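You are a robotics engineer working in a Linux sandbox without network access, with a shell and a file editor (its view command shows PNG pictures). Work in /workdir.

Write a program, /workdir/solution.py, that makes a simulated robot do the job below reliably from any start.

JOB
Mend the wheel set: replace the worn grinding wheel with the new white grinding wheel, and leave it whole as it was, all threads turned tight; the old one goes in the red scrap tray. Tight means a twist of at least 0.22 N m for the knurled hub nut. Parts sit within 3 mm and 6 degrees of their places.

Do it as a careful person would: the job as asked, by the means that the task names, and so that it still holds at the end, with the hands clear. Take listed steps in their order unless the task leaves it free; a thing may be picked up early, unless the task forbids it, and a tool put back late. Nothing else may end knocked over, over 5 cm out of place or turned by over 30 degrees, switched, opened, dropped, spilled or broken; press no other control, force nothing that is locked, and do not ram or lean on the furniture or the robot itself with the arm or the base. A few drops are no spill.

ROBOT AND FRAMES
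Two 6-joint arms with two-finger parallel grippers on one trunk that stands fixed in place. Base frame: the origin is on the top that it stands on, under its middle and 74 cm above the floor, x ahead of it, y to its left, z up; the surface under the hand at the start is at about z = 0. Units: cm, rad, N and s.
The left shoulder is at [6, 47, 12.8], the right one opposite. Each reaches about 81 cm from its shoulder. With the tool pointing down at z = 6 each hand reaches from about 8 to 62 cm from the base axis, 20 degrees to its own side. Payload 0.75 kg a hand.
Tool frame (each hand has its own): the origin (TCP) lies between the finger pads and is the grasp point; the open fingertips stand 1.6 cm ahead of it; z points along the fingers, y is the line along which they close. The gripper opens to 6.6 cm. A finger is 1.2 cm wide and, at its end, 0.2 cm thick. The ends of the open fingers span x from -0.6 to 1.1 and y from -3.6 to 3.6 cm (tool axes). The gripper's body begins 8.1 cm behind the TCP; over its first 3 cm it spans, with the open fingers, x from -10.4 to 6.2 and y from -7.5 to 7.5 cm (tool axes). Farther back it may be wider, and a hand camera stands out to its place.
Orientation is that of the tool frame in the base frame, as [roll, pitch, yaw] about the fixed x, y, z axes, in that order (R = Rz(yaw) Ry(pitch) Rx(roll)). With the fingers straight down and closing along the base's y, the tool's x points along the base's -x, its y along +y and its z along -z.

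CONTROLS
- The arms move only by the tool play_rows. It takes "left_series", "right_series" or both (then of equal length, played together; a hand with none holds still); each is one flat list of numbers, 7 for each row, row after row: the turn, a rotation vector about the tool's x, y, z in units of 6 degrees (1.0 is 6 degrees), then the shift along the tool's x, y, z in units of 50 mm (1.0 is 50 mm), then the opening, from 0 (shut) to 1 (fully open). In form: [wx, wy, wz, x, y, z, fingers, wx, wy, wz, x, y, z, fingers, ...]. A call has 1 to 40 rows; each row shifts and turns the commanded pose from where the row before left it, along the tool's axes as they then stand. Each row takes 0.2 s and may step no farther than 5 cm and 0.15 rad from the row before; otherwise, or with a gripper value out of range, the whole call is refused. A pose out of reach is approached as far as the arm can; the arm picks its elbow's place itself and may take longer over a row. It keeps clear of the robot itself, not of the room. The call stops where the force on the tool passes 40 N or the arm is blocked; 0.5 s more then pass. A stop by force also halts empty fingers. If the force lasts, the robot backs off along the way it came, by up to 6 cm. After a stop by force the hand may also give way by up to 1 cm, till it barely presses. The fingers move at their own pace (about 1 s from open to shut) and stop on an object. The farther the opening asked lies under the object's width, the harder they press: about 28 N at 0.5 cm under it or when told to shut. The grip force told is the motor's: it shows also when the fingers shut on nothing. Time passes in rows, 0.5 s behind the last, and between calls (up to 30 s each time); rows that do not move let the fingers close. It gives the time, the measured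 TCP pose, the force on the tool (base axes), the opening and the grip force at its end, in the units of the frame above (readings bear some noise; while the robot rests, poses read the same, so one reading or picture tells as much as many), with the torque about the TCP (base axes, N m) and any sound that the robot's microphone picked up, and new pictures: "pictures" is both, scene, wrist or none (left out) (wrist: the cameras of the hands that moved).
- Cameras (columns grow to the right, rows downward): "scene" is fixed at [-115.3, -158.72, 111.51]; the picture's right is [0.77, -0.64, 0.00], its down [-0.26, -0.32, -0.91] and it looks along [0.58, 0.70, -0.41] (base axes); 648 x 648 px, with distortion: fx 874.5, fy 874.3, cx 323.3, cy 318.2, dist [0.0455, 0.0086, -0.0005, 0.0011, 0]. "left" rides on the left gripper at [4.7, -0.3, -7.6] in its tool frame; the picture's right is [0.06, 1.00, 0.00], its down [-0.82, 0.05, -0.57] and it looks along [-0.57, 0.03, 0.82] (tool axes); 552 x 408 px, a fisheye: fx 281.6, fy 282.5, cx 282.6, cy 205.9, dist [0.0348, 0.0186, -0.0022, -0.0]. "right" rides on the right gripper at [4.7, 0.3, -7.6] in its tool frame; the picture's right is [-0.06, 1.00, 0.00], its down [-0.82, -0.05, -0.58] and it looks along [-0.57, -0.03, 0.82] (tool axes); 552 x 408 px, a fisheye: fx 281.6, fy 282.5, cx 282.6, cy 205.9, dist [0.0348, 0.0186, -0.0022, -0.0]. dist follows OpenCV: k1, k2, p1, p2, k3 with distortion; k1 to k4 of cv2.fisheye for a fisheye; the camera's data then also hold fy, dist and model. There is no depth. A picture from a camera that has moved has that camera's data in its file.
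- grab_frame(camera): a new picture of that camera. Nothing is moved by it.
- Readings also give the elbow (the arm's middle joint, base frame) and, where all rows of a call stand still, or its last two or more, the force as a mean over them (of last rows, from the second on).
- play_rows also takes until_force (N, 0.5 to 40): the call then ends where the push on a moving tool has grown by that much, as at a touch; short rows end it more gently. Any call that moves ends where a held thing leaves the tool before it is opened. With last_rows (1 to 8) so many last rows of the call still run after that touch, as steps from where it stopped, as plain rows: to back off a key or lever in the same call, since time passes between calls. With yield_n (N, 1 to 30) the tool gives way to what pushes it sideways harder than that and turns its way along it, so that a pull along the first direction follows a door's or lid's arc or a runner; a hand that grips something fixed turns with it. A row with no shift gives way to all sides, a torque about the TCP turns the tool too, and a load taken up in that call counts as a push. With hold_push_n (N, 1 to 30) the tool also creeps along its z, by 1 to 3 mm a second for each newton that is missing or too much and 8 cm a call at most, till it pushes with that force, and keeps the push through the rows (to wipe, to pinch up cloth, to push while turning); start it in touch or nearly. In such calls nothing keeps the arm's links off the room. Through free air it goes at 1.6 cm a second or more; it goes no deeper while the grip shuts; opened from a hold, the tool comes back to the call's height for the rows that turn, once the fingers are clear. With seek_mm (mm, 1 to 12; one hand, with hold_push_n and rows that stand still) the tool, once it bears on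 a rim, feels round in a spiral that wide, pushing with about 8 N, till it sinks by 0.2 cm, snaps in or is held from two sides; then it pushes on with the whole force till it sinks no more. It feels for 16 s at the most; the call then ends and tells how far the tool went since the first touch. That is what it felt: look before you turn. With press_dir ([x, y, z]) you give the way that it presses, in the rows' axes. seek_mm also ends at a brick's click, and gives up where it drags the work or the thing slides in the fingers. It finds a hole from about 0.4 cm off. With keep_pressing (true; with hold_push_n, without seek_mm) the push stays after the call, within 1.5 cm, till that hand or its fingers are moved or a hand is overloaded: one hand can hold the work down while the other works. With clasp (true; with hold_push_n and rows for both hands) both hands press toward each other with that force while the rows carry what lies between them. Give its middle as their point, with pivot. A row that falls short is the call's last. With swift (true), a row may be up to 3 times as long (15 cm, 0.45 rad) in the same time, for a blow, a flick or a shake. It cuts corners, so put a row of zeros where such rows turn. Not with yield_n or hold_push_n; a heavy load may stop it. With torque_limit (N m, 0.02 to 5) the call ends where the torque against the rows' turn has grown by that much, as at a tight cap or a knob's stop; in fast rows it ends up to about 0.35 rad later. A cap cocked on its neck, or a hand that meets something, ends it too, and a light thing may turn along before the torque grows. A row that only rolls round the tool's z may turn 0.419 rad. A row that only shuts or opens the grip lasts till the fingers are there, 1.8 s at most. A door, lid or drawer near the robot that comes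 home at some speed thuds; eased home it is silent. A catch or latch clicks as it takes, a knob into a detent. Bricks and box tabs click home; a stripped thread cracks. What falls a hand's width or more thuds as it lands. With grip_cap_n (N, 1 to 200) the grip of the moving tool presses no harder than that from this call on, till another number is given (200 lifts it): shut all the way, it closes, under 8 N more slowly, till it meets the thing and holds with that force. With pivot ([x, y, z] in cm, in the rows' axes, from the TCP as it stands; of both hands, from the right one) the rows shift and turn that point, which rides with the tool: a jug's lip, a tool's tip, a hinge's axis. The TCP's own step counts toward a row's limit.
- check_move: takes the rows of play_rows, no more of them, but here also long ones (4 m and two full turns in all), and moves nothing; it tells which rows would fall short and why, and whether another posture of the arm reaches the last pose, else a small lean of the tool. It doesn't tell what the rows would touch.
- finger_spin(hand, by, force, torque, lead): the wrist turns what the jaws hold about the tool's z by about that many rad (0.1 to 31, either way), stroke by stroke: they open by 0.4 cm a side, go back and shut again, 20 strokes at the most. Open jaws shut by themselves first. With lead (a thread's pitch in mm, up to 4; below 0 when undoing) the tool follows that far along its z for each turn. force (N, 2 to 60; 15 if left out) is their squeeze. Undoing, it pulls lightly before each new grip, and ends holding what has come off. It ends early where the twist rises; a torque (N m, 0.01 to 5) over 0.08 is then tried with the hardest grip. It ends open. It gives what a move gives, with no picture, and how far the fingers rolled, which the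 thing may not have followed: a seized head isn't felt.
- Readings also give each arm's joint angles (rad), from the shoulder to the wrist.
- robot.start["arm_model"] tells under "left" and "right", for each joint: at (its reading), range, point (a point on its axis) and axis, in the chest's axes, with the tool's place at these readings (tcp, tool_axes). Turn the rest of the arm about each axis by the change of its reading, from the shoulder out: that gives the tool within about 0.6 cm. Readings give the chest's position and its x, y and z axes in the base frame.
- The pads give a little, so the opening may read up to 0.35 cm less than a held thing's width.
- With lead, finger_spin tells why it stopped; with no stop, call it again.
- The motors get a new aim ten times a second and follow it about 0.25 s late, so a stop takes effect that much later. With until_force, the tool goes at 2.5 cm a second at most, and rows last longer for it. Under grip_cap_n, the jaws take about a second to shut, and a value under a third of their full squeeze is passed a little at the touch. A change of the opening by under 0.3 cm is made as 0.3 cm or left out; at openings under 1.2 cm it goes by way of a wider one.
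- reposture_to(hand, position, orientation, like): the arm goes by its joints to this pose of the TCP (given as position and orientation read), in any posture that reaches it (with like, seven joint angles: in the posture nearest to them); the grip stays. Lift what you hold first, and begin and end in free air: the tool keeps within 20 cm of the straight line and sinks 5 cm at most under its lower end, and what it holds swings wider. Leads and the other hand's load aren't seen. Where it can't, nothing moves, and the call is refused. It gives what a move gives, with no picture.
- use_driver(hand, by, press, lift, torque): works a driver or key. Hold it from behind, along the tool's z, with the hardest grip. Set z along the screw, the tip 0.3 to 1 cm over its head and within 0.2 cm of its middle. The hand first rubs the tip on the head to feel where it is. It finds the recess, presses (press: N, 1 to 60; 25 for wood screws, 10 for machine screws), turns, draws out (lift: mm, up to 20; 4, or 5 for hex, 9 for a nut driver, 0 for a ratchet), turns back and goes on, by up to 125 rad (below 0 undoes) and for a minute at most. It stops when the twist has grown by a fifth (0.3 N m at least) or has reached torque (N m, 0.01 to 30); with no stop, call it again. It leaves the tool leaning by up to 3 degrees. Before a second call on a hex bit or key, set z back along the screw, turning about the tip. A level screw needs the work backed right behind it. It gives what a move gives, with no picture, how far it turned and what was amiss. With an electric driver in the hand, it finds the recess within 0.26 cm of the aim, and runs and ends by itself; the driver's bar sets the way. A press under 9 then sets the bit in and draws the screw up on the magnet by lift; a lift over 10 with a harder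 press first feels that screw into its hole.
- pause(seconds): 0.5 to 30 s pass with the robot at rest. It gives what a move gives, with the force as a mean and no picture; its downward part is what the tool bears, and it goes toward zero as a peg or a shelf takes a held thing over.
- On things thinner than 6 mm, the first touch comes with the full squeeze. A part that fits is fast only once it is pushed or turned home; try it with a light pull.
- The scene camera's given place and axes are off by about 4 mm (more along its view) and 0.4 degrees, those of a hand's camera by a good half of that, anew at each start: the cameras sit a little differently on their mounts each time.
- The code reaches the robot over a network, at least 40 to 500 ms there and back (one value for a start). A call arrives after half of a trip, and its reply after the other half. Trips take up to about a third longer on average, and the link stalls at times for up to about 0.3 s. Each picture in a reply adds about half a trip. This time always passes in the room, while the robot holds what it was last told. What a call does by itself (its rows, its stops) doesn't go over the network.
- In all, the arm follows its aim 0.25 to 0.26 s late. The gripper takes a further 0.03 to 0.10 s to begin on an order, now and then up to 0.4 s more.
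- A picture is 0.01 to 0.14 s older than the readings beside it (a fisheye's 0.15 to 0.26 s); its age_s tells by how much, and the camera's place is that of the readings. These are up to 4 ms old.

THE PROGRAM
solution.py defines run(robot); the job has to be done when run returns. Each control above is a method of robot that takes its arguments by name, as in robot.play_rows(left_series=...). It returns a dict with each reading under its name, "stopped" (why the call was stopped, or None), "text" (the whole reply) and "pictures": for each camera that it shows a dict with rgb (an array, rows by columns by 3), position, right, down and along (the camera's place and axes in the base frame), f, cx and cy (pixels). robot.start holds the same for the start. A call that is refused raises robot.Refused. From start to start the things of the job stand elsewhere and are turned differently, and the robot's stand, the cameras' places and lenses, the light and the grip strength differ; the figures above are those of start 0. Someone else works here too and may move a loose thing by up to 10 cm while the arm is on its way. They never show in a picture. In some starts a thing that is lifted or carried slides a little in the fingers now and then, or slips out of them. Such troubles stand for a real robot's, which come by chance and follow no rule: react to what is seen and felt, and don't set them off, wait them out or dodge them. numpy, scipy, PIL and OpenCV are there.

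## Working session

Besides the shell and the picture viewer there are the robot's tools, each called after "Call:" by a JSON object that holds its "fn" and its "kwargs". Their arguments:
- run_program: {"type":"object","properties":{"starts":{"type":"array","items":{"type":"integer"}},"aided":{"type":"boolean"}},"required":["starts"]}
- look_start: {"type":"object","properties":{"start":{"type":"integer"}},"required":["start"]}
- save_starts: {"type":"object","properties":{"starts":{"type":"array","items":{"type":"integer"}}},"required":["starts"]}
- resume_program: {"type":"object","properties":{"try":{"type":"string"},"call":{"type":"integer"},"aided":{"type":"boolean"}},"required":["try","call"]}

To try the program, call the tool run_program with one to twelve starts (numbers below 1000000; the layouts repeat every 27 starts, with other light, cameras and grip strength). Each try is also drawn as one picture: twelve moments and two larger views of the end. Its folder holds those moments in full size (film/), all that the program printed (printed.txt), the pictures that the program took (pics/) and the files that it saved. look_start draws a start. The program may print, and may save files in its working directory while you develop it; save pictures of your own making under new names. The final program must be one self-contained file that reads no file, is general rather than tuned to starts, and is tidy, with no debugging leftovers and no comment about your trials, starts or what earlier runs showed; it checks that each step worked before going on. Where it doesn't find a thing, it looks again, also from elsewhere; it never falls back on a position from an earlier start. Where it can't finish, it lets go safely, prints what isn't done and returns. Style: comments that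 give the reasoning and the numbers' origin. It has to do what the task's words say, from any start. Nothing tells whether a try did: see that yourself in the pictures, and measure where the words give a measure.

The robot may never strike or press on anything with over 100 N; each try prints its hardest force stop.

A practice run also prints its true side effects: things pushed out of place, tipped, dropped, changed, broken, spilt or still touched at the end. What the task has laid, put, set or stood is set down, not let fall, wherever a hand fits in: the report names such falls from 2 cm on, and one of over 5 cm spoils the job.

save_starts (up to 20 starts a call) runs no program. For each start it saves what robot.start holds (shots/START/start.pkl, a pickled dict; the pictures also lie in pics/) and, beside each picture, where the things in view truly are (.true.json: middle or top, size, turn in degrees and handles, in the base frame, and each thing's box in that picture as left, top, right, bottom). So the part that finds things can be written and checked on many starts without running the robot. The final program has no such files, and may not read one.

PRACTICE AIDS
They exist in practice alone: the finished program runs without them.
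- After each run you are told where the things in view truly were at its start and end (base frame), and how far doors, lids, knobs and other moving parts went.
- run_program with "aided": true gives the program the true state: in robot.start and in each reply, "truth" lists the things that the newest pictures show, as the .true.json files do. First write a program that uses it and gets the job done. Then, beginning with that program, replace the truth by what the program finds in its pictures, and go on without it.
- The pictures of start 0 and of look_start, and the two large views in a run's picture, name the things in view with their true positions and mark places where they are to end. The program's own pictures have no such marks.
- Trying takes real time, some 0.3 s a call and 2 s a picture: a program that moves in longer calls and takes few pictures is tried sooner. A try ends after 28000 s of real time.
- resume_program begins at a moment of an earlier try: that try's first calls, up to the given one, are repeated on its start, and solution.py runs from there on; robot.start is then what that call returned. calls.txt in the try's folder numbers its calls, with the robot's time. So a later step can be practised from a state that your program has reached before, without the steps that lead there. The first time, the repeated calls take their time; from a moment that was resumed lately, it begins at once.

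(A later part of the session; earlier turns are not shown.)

```bash
cd /workdir; cat src/30_vision.py src/50_room.py
```

```text
# ---------------------------------------------------------------- pictures

# The hull of one finger in the tool frame (x, y beyond its inner tip, z).
FINGER_HULL = np.array([(-0.6, 0, 1.7), (0.7, 0, 1.7), (0.7, 0.3, 1.7), (3.4, 0.4, -4.8), (3.4, 2.9, -4.8),
                        (-3, 0.4, -5.5), (-3, 2.9, -5.5), (-2.4, 0.5, -8), (-2.4, 3, -8), (2, 3, -7)])


def tint(colour):
    """A colour without its brightness; the offset keeps the grain of dark pixels out of it."""
    return unit(colour + 12.0)


def likeness(colour, expected):
    return np.exp(-np.square(tint(colour) - tint(expected)).sum(-1) / 0.04)


def camera_axes(picture):
    left, _, right = np.linalg.svd(np.column_stack([picture[k] for k in ("right", "down", "along")]))
    return left @ right


class View:
    """A picture from a hand. Its camera stands where the arm's calibrated chain puts it, plus a
    `slack` (shift and turn) of its own."""

    def __init__(self, picture, arm):
        self.picture, self.arm, self.q = picture, arm, arm.q.copy()
        self.rgb = picture["rgb"].astype(np.float32)
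        self.slack = np.zeros(6)
        self.place()
        self.mask_fingers(arm.gap)
        self.balance()

    def mounted(self):
        p, R = self.arm.chain.pose(self.q)
        error = self.arm.chain.error
        return p + R @ (self.arm.camera_p + error[11:14]), R @ from_rotvec(error[14:]) @ self.arm.camera_R

    def place(self):
        p, R = self.mounted()
        self.p, self.R = p + self.slack[:3], from_rotvec(self.slack[3:]) @ R

    def error_jacobian(self):
        """How the camera shifts and turns with each of the arm's error figures."""
        error, columns = self.arm.chain.error, []
        p, R = self.mounted()
        for i in range(len(error)):
            error[i] += 1e-4
            p1, R1 = self.mounted()
            error[i] -= 1e-4
            columns.append(np.r_[p1 - p, to_rotvec(R1 @ R.T)] / 1e-4)
        return np.array(columns).T

    def mask_fingers(self, gap):
        p, R = self.arm.chain.pose(self.q)
        mask = np.zeros(self.rgb.shape[:2], np.uint8)
        for side in (-1, 1):
            hull = (FINGER_HULL + [0, gap / 2, 0]) * [1, side, 1]
            points = np.array([a + t * (b - a) for a in hull for b in hull for t in (0, 0.25, 0.5)])
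            cv2.fillConvexPoly(mask, cv2.convexHull(self.project(points @ R.T + p).astype(np.int32)), 1)
        self.clear = cv2.dilate(mask, np.ones((17, 17), np.uint8)) == 0

    def balance(self):
        """Take out exposure and colour cast by the bench, the commonest bluish colour between the arms."""
        uv = self.project(np.mgrid[-6:36:1.5, -40:40:1.5, 0:1].reshape(3, -1).T)
        seen = self.sample(uv[None])[0][self.shows(uv)] + 1
        seen = seen[(seen[:, 2] > 1.08 * seen[:, 0]) & (seen[:, 2] < 1.9 * seen[:, 0]) & (seen[:, 1] > 45)]
        if len(seen) > 40:
            self.arm.gain = COLOURS["bench"] / np.median(seen, 0)
        self.rgb *= self.arm.gain

    def off_centre(self, angle):
        """The fisheye's distance from the picture's centre, in focal lengths, for an angle off its axis."""
        return angle * np.polyval(np.r_[self.picture["dist"][::-1], 1], angle * angle)

    def project(self, P):
        X, picture = (P - self.p) @ self.R, self.picture
        r = np.hypot(X[..., :1], X[..., 1:2]) + 1e-9
        scale = self.off_centre(np.minimum(np.arctan2(r, X[..., 2:]), 1.6)) / r
        return X[..., :2] * scale * [picture["f"], picture["fy"]] + [picture["cx"], picture["cy"]]

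    def depths(self, things):
        """How far each pixel's ray goes till it meets one of the things, for every fourth pixel."""
        picture, angles = self.picture, np.linspace(0, 1.6, 80)
        v, u = np.mgrid[2:self.rgb.shape[0] + 2:4, 2:self.rgb.shape[1] + 2:4]
        x, y = (u - picture["cx"]) / picture["f"], (v - picture["cy"]) / picture["fy"]
        r = np.hypot(x, y) + 1e-9
        angle = np.interp(r, self.off_centre(angles), angles)
        rays = np.stack([x / r * np.sin(angle), y / r * np.sin(angle), np.cos(angle)], -1) @ self.R.T
        return cast_rays(things, self.p, rays.reshape(-1, 3))[0].reshape(u.shape)

    def coloured(self, name):
        """How much each pixel has a named colour, from 0 to 1; shade and shine are allowed for."""
        seen, expected = cv2.GaussianBlur(self.rgb, (0, 0), 0.8), np.array(COLOURS[name], np.float32)
        spread = 0.065 + 0.33 * np.linalg.norm(tint(expected) - tint(0 * expected))  # strong colours vary more
        brighter = np.log((seen.mean(2) + 20) / (expected.mean() + 20))
        off = (np.square((tint(seen) - tint(expected)) / spread).sum(2)
               + np.square(brighter / (1.0 if name in ("steel", "brass", "red") else 0.65)))
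        return 1 / (1 + off ** 2)

    def shows(self, uv, border=4):
        """Which pixel places lie in the picture and not behind the hand's own fingers."""
        limit = np.array(self.clear.shape[::-1]) - 1
        inside = ((uv > border) & (uv < limit - border)).all(-1)
        at = np.clip(uv, 0, limit).round().astype(int)
        return inside & self.clear[at[..., 1], at[..., 0]]

    def sample(self, uv):
        uv = uv.astype(np.float32)
        return cv2.remap(self.rgb, uv[..., 0], uv[..., 1], cv2.INTER_LINEAR, borderMode=cv2.BORDER_REPLICATE)


class Search:
    """Looks for a thing in some views by its marks; marks that the `others` hide don't count."""

    def __init__(self, views, thing, others):
        self.views, self.thing, self.marks = views, thing, MARKS[thing.name]
        self.depths = [view.depths([t for t in others if t is not thing]) for view in views]
        self.colours = [{colour: view.coloured(colour) for _, colour, _ in self.marks} for view in views]

    def scores(self, trials):
        """From 0 to 1 for each trial (x, y, z, further turn about the vertical)."""
        trials = np.atleast_2d(trials)
        turns, total = about(2, trials[:, 3]) @ self.thing.R, 1.0
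        for points, colour, wanted in self.marks:
            P = trials[:, None, :3] + points @ np.swapaxes(turns, 1, 2)
            good = seen = 0
            for view, depths, colours in zip(self.views, self.depths, self.colours):
                uv = view.project(P)
                shown = view.shows(uv)
                u, v = np.moveaxis((uv * shown[..., None]).round().astype(int), -1, 0)
                shown &= np.linalg.norm(P - view.p, axis=-1) < depths[v // 4, u // 4] + 1.5
                like = colours[colour][v, u]
                good, seen = good + (shown * (like if wanted else 1 - like)).sum(1), seen + shown.sum(1)
            total = total * good / np.maximum(seen, 0.5 * len(points))  # half of a group has to be in view
        return total ** (1 / len(self.marks))

    def best(self, trials, step, turn=0.0):
        """The best of trials that lie `step` and `turn` apart, refined between them, and its score."""
        for _ in range(4):
            scores = self.scores(trials)
            # The score has a flat top, so take the middle of that.
            found = trials[scores.argmax()]
            near = (np.abs(trials - found) <= [1.01 * step, 1.01 * step, 0.01, 1.01 * turn]).all(1)
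            found = trials[near & (scores >= scores.max() - 0.01)].mean(0)
            step, turn = step / 2, turn / 2
            trials = found + np.mgrid[-2:3, -2:3, 0:1, -2:3].reshape(4, -1).T * [step, step, 0, turn]
            trials = np.unique(trials, axis=0)
        return found, scores.max()


class Edges:
    """The edges of the things that a view should show, with the colours on their two sides."""

    def __init__(self, view, things, spacing=4.0):
        self.view = view
        pixel, rows = 1 / view.picture["f"], []
        for i, thing in enumerate(things):
            if thing.outlined:
                own, along = thing.outline(view.p, spacing * pixel * np.linalg.norm(thing.p - view.p))
                rows.append(np.column_stack([own, own @ thing.R.T + thing.p, along @ thing.R.T,
                                             np.full(len(own), i)]))
        rows = np.vstack(rows)
        rows = rows[view.shows(view.project(rows[:, 3:6]))]
        rays = unit(rows[:, 3:6] - view.p)
        across = unit(np.cross(rays, rows[:, 6:9]))
        depth = cast_rays(things, view.p, rays)[0]
        (_, a, face_a), (_, b, face_b), (_, _, wide_a), (_, _, wide_b) = (
            cast_rays(things, view.p, rays + across * pixel * k) for k in (0.7, -0.7, 2.5, -2.5))
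        # Keep edges that nothing hides and that have 2.5 pixels of one face on either side.
        keep = ((depth > np.linalg.norm(rows[:, 3:6] - view.p, axis=1) - 0.15) & (face_a != face_b)
                & (face_a == wide_a) & (face_b == wide_b))
        rows, self.a, self.b = rows[keep], a[keep], b[keep]
        self.own, self.P, self.thing = rows[:, :3], rows[:, 3:6], rows[:, 9].astype(int)
        self.uv = view.project(self.P)
        along = unit(view.project(self.P + 0.01 * rows[:, 6:9]) - self.uv)
        self.normal = along[:, ::-1] * [1, -1]
        outward = view.project(self.P + 0.01 * across[keep]) - self.uv
        self.normal *= np.sign((outward * self.normal).sum(1))[:, None]
        self.target, self.score = self.uv, np.zeros(len(rows))
        self.miss = self.weight = self.score

    def match(self, reach):
        """Find each edge in the picture within `reach` pixels along its normal."""
        if not len(self.uv):
            return
        s = np.arange(-reach - 3, reach + 3.01, 0.5)
        line = self.uv[:, None] + s[:, None] * self.normal[:, None]
        sideways = self.normal[:, None, ::-1] * [1, -1]
        colours = np.mean([self.view.sample(line + k * sideways) for k in (-1.2, 0, 1.2)], 0)
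        a = (colours[:, 9:-3] + colours[:, 8:-4] + colours[:, 7:-5]) / 3
        b = (colours[:, 3:-9] + colours[:, 4:-8] + colours[:, 5:-7]) / 3
        step, s = np.linalg.norm(a - b, axis=2), s[6:-6]
        like_a = likeness(colours[:, 11:-1], self.a[:, None])
        like_b = likeness(colours[:, 1:-11], self.b[:, None])
        sense = np.maximum((unit(a - b) * unit(self.a - self.b)[:, None]).sum(2), 0)
        contrast = np.tanh(step / (0.06 * np.linalg.norm(a + b, axis=2) + 5))
        score = contrast * (0.25 + 0.75 * sense) * (0.3 * (like_a + like_b) + 0.4 * like_a * like_b)
        peak = np.pad((step[:, 1:-1] >= step[:, :-2]) & (step[:, 1:-1] > step[:, 2:]), ((0, 0), (1, 1)))
        j = np.clip((score * peak * np.exp(-0.5 * (s / reach) ** 2)).argmax(1), 1, len(s) - 2)
        i = np.arange(len(j))
        before, at, after = step[i, j - 1], step[i, j], step[i, j + 1]
        offset = s[j] + 0.25 * np.clip((before - after) / np.minimum(before - 2 * at + after, -1e-6), -1, 1)
        self.target = self.uv + offset[:, None] * self.normal
        self.score = (score * peak)[i, j]


def adjust(views, things, loose=(), slack=(0.03, 0.001), arms=(), reaches=(6, 4, 3, 2), edges=None):
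    """Fit poses so that the things' edges fall on those in the pictures (robust Gauss-Newton).

    loose: (things that move as one, spreads of their shift and turn), one entry for each group.
    slack: spreads (cm, rad) of each hand camera's own shift and turn.
    arms: the arms whose error figures are fitted too.
    edges: matches to begin with. Returns the matches of each view."""
    first_view, first_arm = 6 * len(loose), 6 * (len(loose) + len(views))
    count = len(ERROR_SPREAD)
    spreads = np.concatenate([spread for _, spread in loose] + [np.repeat(slack, 3)] * len(views)
                             + [ERROR_SPREAD] * len(arms))
    stiffness = 1 / np.maximum(spreads, 1e-6) ** 2
    moved = np.zeros(first_view)
    for reach in reaches:
        if edges is None or reach is not reaches[0]:
            edges = [Edges(view, things) for view in views]
            for found in edges:
                found.match(reach)
        by_error = [view.error_jacobian() if view.arm in arms else None for view in views]
        for _ in range(4):
            H = np.diag(stiffness)
            g = -stiffness * np.concatenate([moved] + [view.slack for view in views]
                                            + [arm.chain.error for arm in arms])
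            places, turns = np.array([t.p for t in things]), np.array([t.R for t in things])
            for k, (view, found) in enumerate(zip(views, edges)):
                P = places[found.thing] + np.einsum("nij,nj->ni", turns[found.thing], found.own)
                uv = view.project(P)
                G = np.stack([((view.project(P + 0.01 * e) - uv) * found.normal).sum(1) / 0.01
                              for e in np.eye(3)], 1)
                found.miss = ((found.target - uv) * found.normal).sum(1)
                found.weight = found.score * (found.score > 0.12) / (1 + (found.miss / (0.3 * reach)) ** 2) ** 2
                J = np.zeros((len(P), len(g)))
                for i, (group, _) in enumerate(loose):
                    of = np.isin(found.thing, [things.index(t) for t in group])
                    J[of, 6 * i:6 * i + 6] = np.hstack([G, np.cross(P - group[0].p, G)])[of]
                camera = -np.hstack([G, np.cross(P - view.p, G)])
                J[:, first_view + 6 * k:first_view + 6 * k + 6] = camera
                if by_error[k] is not None:
                    at = first_arm + count * arms.index(view.arm)
                    J[:, at:at + count] = camera @ by_error[k]
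                # Neighbouring edge points share their errors, so each counts as good to a pixel only.
                H += J.T @ (J * found.weight[:, None])
                g += J.T @ (found.miss * found.weight)
            step = np.linalg.solve(H, g)
            moved += step[:first_view]
            for i, (group, _) in enumerate(loose):
                pivot, turn = group[0].p, from_rotvec(step[6 * i + 3:6 * i + 6])
                for thing in group:
                    thing.p, thing.R = pivot + turn @ (thing.p - pivot) + step[6 * i:6 * i + 3], turn @ thing.R
            for i, arm in enumerate(arms):
                arm.chain.error += step[first_arm + count * i:first_arm + count * (i + 1)]
            for k, view in enumerate(views):
                view.slack += step[first_view + 6 * k:first_view + 6 * k + 6]
                view.place()
    return edges


# ---------------------------------------------------------------- keeping clear

WALL = 60.0  # the wall beside the bench begins this far from the robot's middle
GOOD = 2.5  # a clearance in cm beyond which more is no better
WHEEL_WEIGHT = 5.0  # N
SHOULDER_TORQUE = 12.5  # N m as Chain.torques has it; a little over this the motor gives out


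def load_spheres(part, p, R):
    """A part as spheres in the tool frame, where it has the pose p, R."""
    radius = 1.0 if part.is_wheel else 1.25
    centres = circle(part.radius - 0.8 * radius, part.height / 2, 18 if part.is_wheel else 8)
    if part.is_wheel:
        centres = np.vstack([centres, circle(3.8, part.height / 2, 8)])
    return np.column_stack([p + centres @ R.T, np.full(len(centres), radius)])


class Room:
    """The arms and all that they have to keep clear of."""

    def __init__(self, arms):
        self.arms = arms
        self.things = [Thing("mast foot", (0, 0, 0)), Thing("mast", (0, 0, 7), about(1, -0.3))]
        self.unknown_up_to = 0.0  # hands keep above this height while the things aren't all found
        self.random = np.random.default_rng(0)

    def named(self, name):
        return [thing for thing in self.things if thing.name == name]

    def other(self, arm):
        return self.arms[arm is self.arms[0]]

    def group(self, base):
        """A thing and all that is on it."""
        return [base] + [thing for thing in self.things if thing.on is base]

    def distance(self, P, skip=()):
        return np.min([thing.distance(P) for thing in self.things if thing not in skip], 0)

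    def clearance(self, arm, q, gap, touching=(), carried=None, load=np.zeros((0, 4)), floor=0.0):
        """For each posture: the least distance from the arm and its load to anything else, up to GOOD.
        What is left of the joints' range and of the shoulder's strength counts as a distance too.

        touching: the things that the fingers and the load are meant to come close to.
        carried, load: a part in the fingers, and its spheres in the tool frame."""
        q = np.atleast_2d(q)
        least = np.minimum(12 * (arm.chain.margin(q) - 0.03), GOOD)
        if carried is not None and carried.is_wheel:
            strain = np.abs(sum(arm.chain.torques(np.nan_to_num(q), WHEEL_WEIGHT))[..., 1])
            least = np.minimum(least, 0.8 * (SHOULDER_TORQUE - strain))
        reached = least > 0
        hand = np.vstack([load, hand_spheres(gap)])
        count, tips = len(hand), len(hand) - BODY_SPHERES
        if not reached.any():
            return least
        P, radii = arm_spheres(arm.chain, q[reached], hand)
        found = [self.distance(P, [carried, *touching]) - radii, WALL - np.abs(P[..., 1]) - radii]
        found += [thing.distance(P[:, tips:]) - radii[tips:] for thing in touching if thing is not carried]
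        # The height over the bench is known far better than any other distance.
        found.append(8 * (P[..., 2] - radii - max(floor, self.unknown_up_to))[:, len(load):count])
        # The robot shortens rows where the hand nears its own body, hence the 1.5 cm.
        own = slice(count, count + 8)  # the upper arm and the elbow's half of the forearm
        found.append(sphere_gaps(P[:, :count], radii[:count], P[:, own], radii[own]) - 1.5)
        found += [base_distance(P[:, :count], a.chain.shoulder) - radii[:count] - 1.5 for a in self.arms]
        found.append(sphere_gaps(P, radii, *self.other(arm).spheres()) - 1.5)
        # It does the same at its mast, within the bounds that check_move tells; these go by the readings.
        P, radii = arm_spheres(arm.as_read, q[reached], hand_spheres(gap))
        found.append(box_distance(np.stack([np.hypot(P[..., 0], P[..., 1]) - 6.0, P[..., 2] - 6.5], -1)) - radii)
        found.append(rod_distance(P, 7 * UP, (-15, 0, 56), 3.3) - radii)
        least[reached] = np.minimum(least[reached], np.concatenate(found, 1).min(1))
        return least

    def route(self, arm, goal, direct=True):
        """Postures to swing through to `goal` with an empty hand, or None."""
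        def clearances(q):
            return self.clearance(arm, q, FULL_GAP, floor=3.0)

        def free(a, b):
            q, wanted = np.linspace(a, b, int(np.abs(b - a).max() / 0.04) + 2), 1.8
            # Near a tight start or goal, the way need not be much wider than it is there.
            for end, there in zip(ends, tight):
                wanted = np.minimum(wanted, there - 0.2 + 3 * np.abs(q - end).max(1))
            return bool((clearances(q) > wanted).all())

        ends = np.array([arm.goal, goal])
        tight = clearances(ends)
        if direct and free(arm.goal, goal):
            return [goal]
        for spread in (0.15, 0.3, 0.6):
            vias = arm.goal + self.random.random((120, 1)) * (goal - arm.goal)
            vias += self.random.normal(0, spread, vias.shape)
            vias = vias[clearances(vias) > 2.0]
            vias = vias[np.argsort(np.abs(vias - arm.goal).max(1) + np.abs(vias - goal).max(1))][:25]
            firsts, lasts = [], []
            for via in vias:
                firsts += [via] * free(arm.goal, via)
                lasts += [via] * free(via, goal)
                if firsts and lasts and firsts[-1] is lasts[-1]:
                    return [via, goal]
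            for first, last in itertools.product(firsts[:5], lasts[:5]):
                if free(first, last):
                    return [first, last, goal]
        return None

    def viewpoints(self, arm, target, distances, looked_at=()):
        """Clear postures from which the hand's camera has `target` in free view, just over the fingertips."""
        away, rise, bearing, roll = (a.ravel() for a in np.meshgrid(
            distances, np.radians([45, 60, 75]), np.radians(np.arange(0, 360, 30)), np.radians(np.arange(0, 360, 30))))
        facing = about(2, bearing) @ about(1, -np.pi / 2 - rise) @ about(2, roll)
        eyes = target - away[:, None] * facing[..., 2]
        R = facing @ about(1, 0.3)  # the line of sight lies 0.3 rad from the tool's z, toward its -x
        q = np.vstack([arm.chain.solve(eyes - R @ arm.camera_p, R, bend) for bend in (1, -1)])
        eyes = np.vstack([eyes, eyes])
        usable = self.clearance(arm, q, FULL_GAP, floor=6.0) >= 2.0
        q, eyes = q[usable], eyes[usable]
        sight = eyes[:, None] + np.linspace(0.1, 0.75, 10)[:, None] * (target - eyes)[:, None]
        hidden = np.minimum(self.distance(sight, looked_at), sphere_gaps(sight, 0, *self.other(arm).spheres()))
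        return q[hidden.min(1) > 3.0]
```

```bash
cd /workdir; cat src/60_ways.py src/70_survey.py
```

```text
# ---------------------------------------------------------------- ways to take and set down

TIPS = 1.6  # the fingertips stand this far ahead of the TCP
OVER_SPINDLE = SPINDLE_TIP + 1.7  # height of a part's foot when it is carried over the hub
THREAD_TOP = 15.75  # height of the nut's foot where it rests on the thread's first turn
STROKE = 2.85  # the last joint's range each way, less a margin


def from_above(part, foot):
    """Tool pose at a ring on the z axis. The fingertips end 0.3 cm over its foot, and at the tall
    spacer 1 cm, which keeps the gripper's body over the spindle's tip."""
    return (foot + TIPS + (1.0 if part.name == "spacer" else 0.3)) * UP, axes(-UP, heading(0))


def at_rim(height, tilt, back=0.0):
    """Tool pose at a wheel on the z axis, with a finger over and one under its rim: the wheel is too
    wide for the gripper. The fingertips are at `height`; the hand points down by `tilt` degrees."""
    R = axes([-np.cos(np.radians(tilt)), 0, -np.sin(np.radians(tilt))], heading(np.pi / 2))
    return np.array([PINCH - TIPS + back, 0, height]) - TIPS * R[:, 2], R


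def manoeuvre(part, on, foot, taking):
    """The poses that set a part down with its foot at a height on the z axis; backwards they take it.

    Returns the poses with the part (from over the place down to it), those of the empty hand
    from there on, and the fingers' gap for these."""
    base = on.name if on else "bench"
    if not part.is_wheel:
        over = from_above(part, OVER_SPINDLE if base == "hub" else foot + 6.5)
        return [over, from_above(part, foot + (0.0 if taking else 0.08))], [over], FULL_GAP
    middle, high = foot + part.height / 2, OVER_SPINDLE + part.height / 2
    if base == "hub" and taking and middle > 9:
        # On the way up the hand points up by as much as a wheel droops in the fingers, since a wheel
        # jams on the spindle at 5 degrees. The gap lets a finger in between the two wheels.
        laden = [at_rim(high, -1.5), at_rim(middle + 0.6, -1.5), at_rim(middle + 0.05, 0)]
        return laden, [at_rim(middle + 0.1, 0.5, 4.2), at_rim(high, 10, 5)], 2.8
    if base == "hub" and taking:
        # The gripper's rail reaches 7.5 cm down at 9.7 cm behind the tips. At the lower wheel it takes
        # a tilt of 4.5 degrees to clear even the tray's floor, so the hand comes in steeply and levels late.
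        laden = [at_rim(high, -1.5), at_rim(middle + 2.6, -1.5), at_rim(middle + 0.05, 4.5)]
        return laden, [at_rim(middle - 0.2, 20, 1.8), at_rim(middle, 30, 4.2), at_rim(high, 20, 5)], 2.8
    if base == "hub":
        # The lower wheel goes its last 2 cm on the lower finger as the gripper opens, so the hand stays level.
        low = max(middle + 0.1, 9.6)
        gap = FULL_GAP if low > middle + 1 else 2.7
        return [at_rim(high, 0), at_rim(low, 0)], [at_rim(low, 0, 4.5), at_rim(high, 10, 5)], gap
    if base == "rest":
        # At 14 degrees the rail clears the bench, and the wheel just touches the rest's far edge.
        return [at_rim(16, 14), at_rim(5.75, 14)], [at_rim(5.75, 14, 4.5), at_rim(17, 20, 5)], FULL_GAP
    # The wheel's far edge meets the tray's floor; the lower finger then lets the near edge down.
    empty = [at_rim(4.8, 42, -0.8), at_rim(5.5, 42, 3), at_rim(17, 42, 5)]
    return [at_rim(16, 28), at_rim(6.55, 28)], empty, FULL_GAP


def smooth(chain, q):
    """Whether rows can follow joint paths: in range, with no jump and no straight wrist."""
    return ((chain.margin(q) > 0.04).all(-1) & (np.abs(q[..., 4]) > 0.22).all(-1)
            & (np.abs(np.diff(q, axis=-2)) < 0.5).all((-1, -2)))


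def grip_width(part):
    return part.height if part.is_wheel else 2 * part.radius


def threaded(part, on):
    return part.name == "nut" and on is not None and on.name == "hub"


class Way:
    """A manoeuvre at a place, turned to a bearing, with the hand one or the other way up."""

    def __init__(self, arm, part, on, place, taking, bearing, roll):
        self.arm, self.part, self.on, self.place = arm, part, on, np.array(place, float)
        self.taking, self.bearing, self.roll = taking, bearing, roll
        self.q, self.clearance = None, 0.0  # the postures along it and the room they leave, set by the planner
        self.lay_out()

    def lay_out(self, in_hand=None):
        """Work out the poses, for a part that sits in the hand as meant or as measured."""
        laden, empty, self.gap = manoeuvre(self.part, self.on, self.place[2], self.taking)
        p, R = at_rim(self.part.height / 2, 0) if self.part.is_wheel else from_above(self.part, 0)
        turn, roll = about(2, self.bearing), about(2, self.roll)
        self.in_hand = -p @ R @ roll, (R @ roll).T
        poses = [(self.place * [1, 1, 0] + turn @ p, turn @ R @ roll) for p, R in laden + empty]
        if in_hand is not None:
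            # The part is round, so of its turn in the hand only the tilt of its axis matters.
            level = from_rotvec(np.cross(in_hand[1][:, 2], self.in_hand[1][:, 2]))
            poses = [(p + R @ (self.in_hand[0] - level @ in_hand[0]), R @ level) for p, R in poses]
        self.laden, self.empty = poses[:len(laden)], poses[len(laden):]


class Planner:
    """Chooses arm, bearing and path for bringing a part from one place to another."""

    def __init__(self, room):
        self.room = room
        self.failed = []  # ways that didn't work; those like them are the last to be chosen

    def clearance(self, arm, *arguments, **options):
        """Clearances with the idle arm at home, which is where it will be."""
        idle = self.room.other(arm)
        idle.claim = idle.home
        found = self.room.clearance(arm, *arguments, **options)
        idle.claim = None
        return found

    def ways(self, arm, part, on, place, taking, rolls=(0.0, np.pi), bends=(1, -1)):
        """All ways of one arm at a place that keep clear of everything."""
        found, bearings = [], np.radians(np.arange(0, 360, 7.5 if part.is_wheel else 15))
        touching = self.room.group(on) if on else []
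        turns = about(2, bearings)
        for roll in rolls if part.is_wheel else (0.0,):
            first = Way(arm, part, on, place * UP, taking, 0.0, roll)
            ps, Rs = between(first.laden + first.empty, 2.5, 0.15)
            count = len(between(first.laden, 2.5, 0.15)[0])
            for bend in bends:
                q = arm.chain.solve(place * [1, 1, 0] + ps @ np.swapaxes(turns, 1, 2), turns[:, None] @ Rs, bend)
                usable = np.flatnonzero(smooth(arm.chain, q))
                if not len(usable):
                    continue
                laden = self.clearance(arm, q[usable, :count], grip_width(part), touching, part)
                empty = self.clearance(arm, q[usable, count - 1:], first.gap, touching, part)
                if threaded(part, on):  # the hand turns all the way round there
                    spun = [np.r_[q[usable[0], count - 1, :5], spin] for spin in np.linspace(-STROKE, STROKE, 24)]
                    empty = np.minimum(empty, self.clearance(arm, spun, FULL_GAP, touching).min())
                for i, least in zip(usable, np.minimum(laden.min(1), empty.min(1))):
                    if least > 0.3:
                        alike = sum(way.arm is arm and np.abs(way.q[0] - q[i, 0]).max() < 0.3 for way in self.failed)
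                        found.append(Way(arm, part, on, place, taking, bearings[i], roll))
                        found[-1].q, found[-1].clearance = q[i], least - GOOD * alike
        return found

    def carry(self, way, start):
        """Postures that bring the part from posture `start` to the beginning of a way, or None."""
        chain, part = way.arm.chain, way.part
        (p0, R0), (p1, R1) = chain.pose(start), chain.pose(way.q[0])
        aside, load = unit(np.cross(UP, p1 - p0)), load_spheres(part, *way.in_hand)
        steps = (1.8, 0.07) if part.is_wheel else (2.5, 0.12)
        for off, rise, share in itertools.product((0, 9, -9), (0, 4), (0.5, 0.25, 0.75)):
            via = p0 + share * (p1 - p0) + off * aside
            via[2] = max(p0[2], p1[2]) + rise
            poses = [(p0, R0), (via, R0 @ from_rotvec(share * to_rotvec(R0.T @ R1))), (p1, R1)]
            q = chain.solve(*between(poses, *steps), np.sign(start[4]))
            if smooth(chain, q):
                clear = self.clearance(way.arm, q, grip_width(part), carried=part, load=load)
                if clear.min() > min(1.2, clear[0] - 0.15, clear[-1] - 0.15):
                    return q
        return None

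    def pair(self, takes, puts):
        """The roomiest way to take and way to set down between which the part can be carried."""
        pairs = [(min(take.clearance, put.clearance) + 0.1 * (take.clearance + put.clearance)
                  - 0.25 * np.abs(take.q[0] - put.q[0]).max() - 0.05 * np.abs(take.q[-1] - take.arm.goal).max(),
                  take, put)
                 for take in takes for put in puts
                 if take.arm is put.arm and take.roll == put.roll and take.q[0, 4] * put.q[0, 4] > 0]
        pairs.sort(key=lambda entry: -entry[0])
        # Neighbours in the list fail alike, so go on through it in growing strides.
        for i in np.unique(np.geomspace(1, len(pairs), 40).astype(int)) if pairs else ():
            _, take, put = pairs[i - 1]
            if self.carry(put, take.q[0]) is not None:
                return take, put
        return None

    def plan(self, part, on, place):
        """Ways to take a part where it is and to set it down at a place, or None."""
        takes, puts = [], []
        for arm in self.room.arms:
            own = self.ways(arm, part, part.on, part.p, True)
            takes, puts = takes + own, puts + (self.ways(arm, part, on, place, False) if own else [])
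        return self.pair(takes, puts)

    def onward(self, take, on, place):
        """A way to set down the part that was taken, from where the hand now is, or None."""
        arm = take.arm
        here = Way(arm, take.part, take.on, take.place, True, take.bearing, take.roll)
        here.q, here.clearance = arm.goal[None], GOOD
        ways = self.pair([here], self.ways(arm, take.part, on, place, False, (take.roll,), (arm.bend,)))
        return ways and ways[1]

    def rehearse(self, pink_rest):
        """Plan all moves of the wheels, with the pink one waiting on a certain rest.

        Returns the least clearance and the spheres that the hands will sweep; nothing is changed."""
        room, named = self.room, self.room.named
        things, (hub,), (tray,) = room.things, named("hub"), named("tray")
        (pink,), (worn,), (white,) = (named(colour + " wheel") for colour in ("pink", "worn", "white"))
        before = [(wheel, wheel.p, wheel.on) for wheel in (pink, worn, white)]
        room.things = [thing for thing in things if thing.is_wheel or thing.on is not hub]
        least, swept = GOOD, []
        for wheel, on in ((pink, pink_rest), (worn, tray), (white, hub), (pink, hub)):
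            ways = self.plan(wheel, on, place_on(wheel, on))
            if ways is None:
                least = 0.0
                break
            for way in ways:
                P, radii = arm_spheres(way.arm.chain, way.q, hand_spheres(way.gap))
                swept.append(np.column_stack([P.reshape(-1, 3), np.tile(radii, len(P))]))
                least = min(least, way.clearance)
            wheel.p, wheel.on = place_on(wheel, on), on
        for wheel, p, on in before:
            wheel.p, wheel.on = p, on
        room.things = things
        return least, np.vstack(swept) if swept else None

    def spots(self, ring, keep_free):
        """Places (support, foot) for a ring that are clear of all things and of some spheres.

        Those on the bench come first, in order of their distance from the hub; the last resort is
        the top of a part that came off before it, and so goes back on after it."""
        room, (hub,) = self.room, self.room.named("hub")
        P = grid(hub.p, 44, 2.0, 0)[:, :3]
        # The bench's edge doesn't show against the floor, but the bench is a rectangle square
        # to the robot, so it reaches at least as far each way as the things that stand on it.
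        feet = np.vstack([thing.p + circle(thing.radius, 0) for thing in room.things if thing.on is None])
        P = P[(P[:, 0] > feet[:, 0].min() + 3) & (P[:, 0] < feet[:, 0].max() - 3) & (np.abs(P[:, 1]) < 40)]
        P = P[np.min([room.distance(P + z * UP, [ring]) for z in (1, 4, 8)], 0) > ring.radius + 2.2]
        P = P[np.linalg.norm(P - room.named("tray")[0].p, axis=1) > 12]
        found = [(None, p) for p in P[np.argsort(np.linalg.norm(P - hub.p, axis=1))]]
        found += [(thing, place_on(ring, thing)) for thing in room.things
                  if SEATS.get(thing.name, 0) > SEATS[ring.name] and room.group(thing) == [thing]]
        return [(on, p) for on, p in found
                if (Thing(ring.name, p).distance(keep_free[:, :3]) - keep_free[:, 3]).min() > 1.5]

    def parking(self, ring, keep_free):
        """The first spot to which a ring can be brought with room to spare, else the roomiest."""
        takes = {arm: self.ways(arm, ring, ring.on, ring.p, True) for arm in self.room.arms}
        best, most = None, 0.0
        for spot in self.spots(ring, keep_free):
            for arm in takes:
                ways = self.pair(takes[arm], [way for way in self.ways(arm, ring, *spot, False) if way.clearance > most])
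                if ways:
                    best, most = spot, ways[1].clearance
            if most > 2.0:
                break
        if best is None:
            raise Mishap(f"no place was found to lay the {ring.name} down")
        return best


def place_on(part, on):
    """Where a part's foot belongs on the hub, a rest, the tray or another part."""
    seat = THREAD_TOP if part.name == "nut" else SEATS[part.name]
    return on.p * [1, 1, 0] + {"hub": seat, "rest": ON_REST, "tray": IN_TRAY}.get(on.name, on.p[2] + on.height) * UP


# ---------------------------------------------------------------- knowing the bench

FOUND = 0.6  # the least score of marks that counts as the thing; look-alikes score lower
FLAT = [1.0, 1.0, 0, 0, 0, 0]  # spreads of a thing that stands level at a known height


def grid(centre, reach, step, z, turns=(0.0,)):
    """Trials for a Search within `reach` of a place."""
    side = np.arange(-reach, reach + 0.01, step)
    trials = np.stack(np.meshgrid(centre[0] + side, centre[1] + side, z, turns), -1).reshape(-1, 4)
    return trials[np.hypot(*(trials[:, :2] - centre[:2]).T) <= reach]


def wheel_set(place):
    """The hub with all its parts as they are at the start."""
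    hub = Thing("hub", place * [1, 1, 0])
    return [hub] + [Thing(name, hub.p + seat * UP, on=hub) for name, seat in SEATS.items() if name != "white wheel"]


class Bench:
    """Moves empty hands, takes pictures and keeps the room's things up to date with them."""

    def __init__(self, robot):
        self.robot = robot
        self.arms = [Arm(robot, side) for side in ("left", "right")]
        self.room = Room(self.arms)

    def travel(self, arm, goal):
        """Swing an empty hand to a posture along a clear route."""
        for attempt in range(4):
            route = self.room.route(arm, goal, direct=attempt == 0)
            if route is None:
                continue
            try:
                for via in route:
                    arm.swing(via)
                return
            except self.robot.Refused:
                pass  # the robot's own check is stricter than this route's; try another one
        raise Mishap(f"no clear route for the {arm.side} arm")

    def go_home(self, arm):
        if np.abs(arm.goal - arm.home).max() > 0.2:
            self.travel(arm, arm.home)

    def look_at(self, arm, target, distances, looked_at=(), unlike=()):
        """A list of one view of a place, or of none if the arm has no posture for it.

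        It is taken from the nearest posture, or from the one most unlike some earlier views."""
        q = self.room.viewpoints(arm, target, distances, looked_at)
        merit = -np.abs(q - arm.goal).max(1)
        earlier = [view.q for view in unlike if view.arm is arm]
        if earlier:
            # Turns of the wrist's roll and spin count less, since they have twice the others' range.
            apart = np.linalg.norm((q[:, None] - earlier) * [2, 1.5, 1.5, 0.6, 1, 0.5], axis=2).min(1)
            merit = apart + 0.25 * merit
        for _ in range(min(len(q), 4)):
            try:
                self.travel(arm, q[merit.argmax()])
                return [arm.look()]
            except Mishap:
                merit -= 10 * (np.abs(q - q[merit.argmax()]).max(1) < 0.6)
        return []

    def search(self, views, thing, trials, step, turn=0.0):
        """The best place for a thing among trials, and its score. It can't stand in another thing."""
        others = [t for t in self.room.things if t is not thing and t is not thing.on and t.on is not thing]
        apart = np.min([t.distance(trials[:, :3] + UP * thing.height / 2)
                        for t in others if t.on is None or t.on is not thing.on], 0)
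        trials = trials[apart > 0.75 * min(thing.radius, 4.0)]
        return Search(views, thing, others).best(trials, step, turn) if views and len(trials) else (None, 0.0)

    def discover(self, views, thing, trials, step, turn=0.0):
        """Add a thing to the room if the views show it."""
        found, score = self.search(views, thing, trials, step, turn)
        if score >= FOUND:
            thing.p, thing.R = found[:3], about(2, found[3]) @ thing.R
            self.room.things.append(thing)
        return score >= FOUND

    def survey(self):
        """Find all things and calibrate both arms by them."""
        room, middle = self.room, np.array([15.0, 0.0, 8.0])
        room.unknown_up_to = 27.0  # the tallest thing on the bench is the leaflet
        for arm in self.arms:
            self.go_home(arm)
        views = []
        for arm in self.arms * 3:
            views += self.look_at(arm, middle, (34, 40), unlike=views)
            pink = Thing("pink wheel", middle)
            found, score = self.search(views[-1:], pink, grid(middle, 30, 1.0, SEATS[pink.name]), 1.0)
            if score >= FOUND:
                break
            self.go_home(arm)
        else:
            raise Trouble("the wheel set was not found")
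        room.things += wheel_set(found[:3])
        self.hub = room.named("hub")[0]
        room.unknown_up_to = 19.0  # the views of the wheel set are all near it, far from the leaflet
        for arm in (arm, room.other(arm)):
            for _ in range(12):
                if sum(view.arm is arm for view in views) < 6:
                    views += self.look_at(arm, self.hub.p + 9 * UP, (24, 32), room.group(self.hub), views)
            self.go_home(arm)
        self.calibrate(views)
        for attempt in range(8):
            missing = self.find_the_rest(views)
            if not missing:
                break
            for arm in self.arms:  # look round the wheel set, a quarter at a time and then in between
                views += self.look_at(arm, self.hub.p + 25 * heading(attempt * np.pi * 0.625), (45, 55), unlike=views)
                self.go_home(arm)
        else:
            raise Trouble(f"the {missing} was not found")
        loose = [(room.group(thing), [1, 1, 0, 0, 0, 0.1 * (thing.name in ("hub", "tray"))])
                 for thing in room.things if thing.name in ("hub", "tray", "rest")]
        loose += [([thing], [0.2, 0.2, 0, 0, 0, 0]) for thing in room.things if thing.is_wheel]  # play in the bore
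        adjust(views, room.things, loose, arms=self.arms)
        room.unknown_up_to = 0.0

    def calibrate(self, views):
        """Fit the arms' error figures so that all views agree on where the wheel set stands."""
        stack, used, edges = self.room.group(self.hub), [], []
        for view in views:
            # The readings are too far off for edges to be matched at once: first find the set in
            # this view alone, then let the camera go to wherever fits the set's outline best.
            pink = Thing("pink wheel", self.hub.p)
            found, score = Search([view], pink, []).best(grid(self.hub.p, 12, 0.8, SEATS[pink.name]), 0.8)
            if score >= FOUND:
                edges += adjust([view], wheel_set(found[:3]), slack=(2.0, 0.06), reaches=(10, 7, 5, 3))
                used.append(view)
                view.slack[:] = 0
                view.place()
        if min(sum(view.arm is arm for view in used) for arm in self.arms) < 4:
            raise Trouble("too few views of the wheel set to calibrate the arms")
        loose = [(stack, [5, 5, 0, 0, 0, 0.1])]
        adjust(used, stack, loose, arms=self.arms, reaches=(100,), edges=edges)
        adjust(views, stack, loose, arms=self.arms, reaches=(6, 4, 3))

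    def find_the_rest(self, views):
        """Search the views for the things round the wheel set. Returns the name of one still missing."""
        room, centre = self.room, self.hub.p
        if not room.named("leaflet"):
            # It leans back by 31 degrees and is set up to face the wheel set, more or less.
            trials = np.array([np.r_[centre + away * heading(bearing), bearing + skew]
                               for away in np.arange(14, 40, 2.0) for bearing in np.arange(0, 6.28, 0.1)
                               for skew in np.arange(-0.5, 0.51, 0.1)])
            self.discover(views, Thing("leaflet", centre, about(1, 0.54)), trials, 2.0, 0.1)
        if not room.named("tray"):
            self.discover(views, Thing("tray", centre), grid(centre, 45, 2.0, 0, np.arange(0, 3.1, 0.2)), 2.0, 0.2)
        if not room.named("white wheel"):
            white = Thing("white wheel", centre)
            if self.discover(views, white, grid(centre, 45, 1.0, ON_REST), 1.0):
                white.on = Thing("rest", white.p * [1, 1, 0])
                room.things.append(white.on)
        for name in ("leaflet", "tray", "white wheel"):
            if not room.named(name):
                return name
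        for _ in range(3):
            if not self.discover(views, Thing("rest", centre), grid(centre, 42, 0.8, 0), 0.8):
                break
        return "free rest" if len(room.named("rest")) < 2 else None
```

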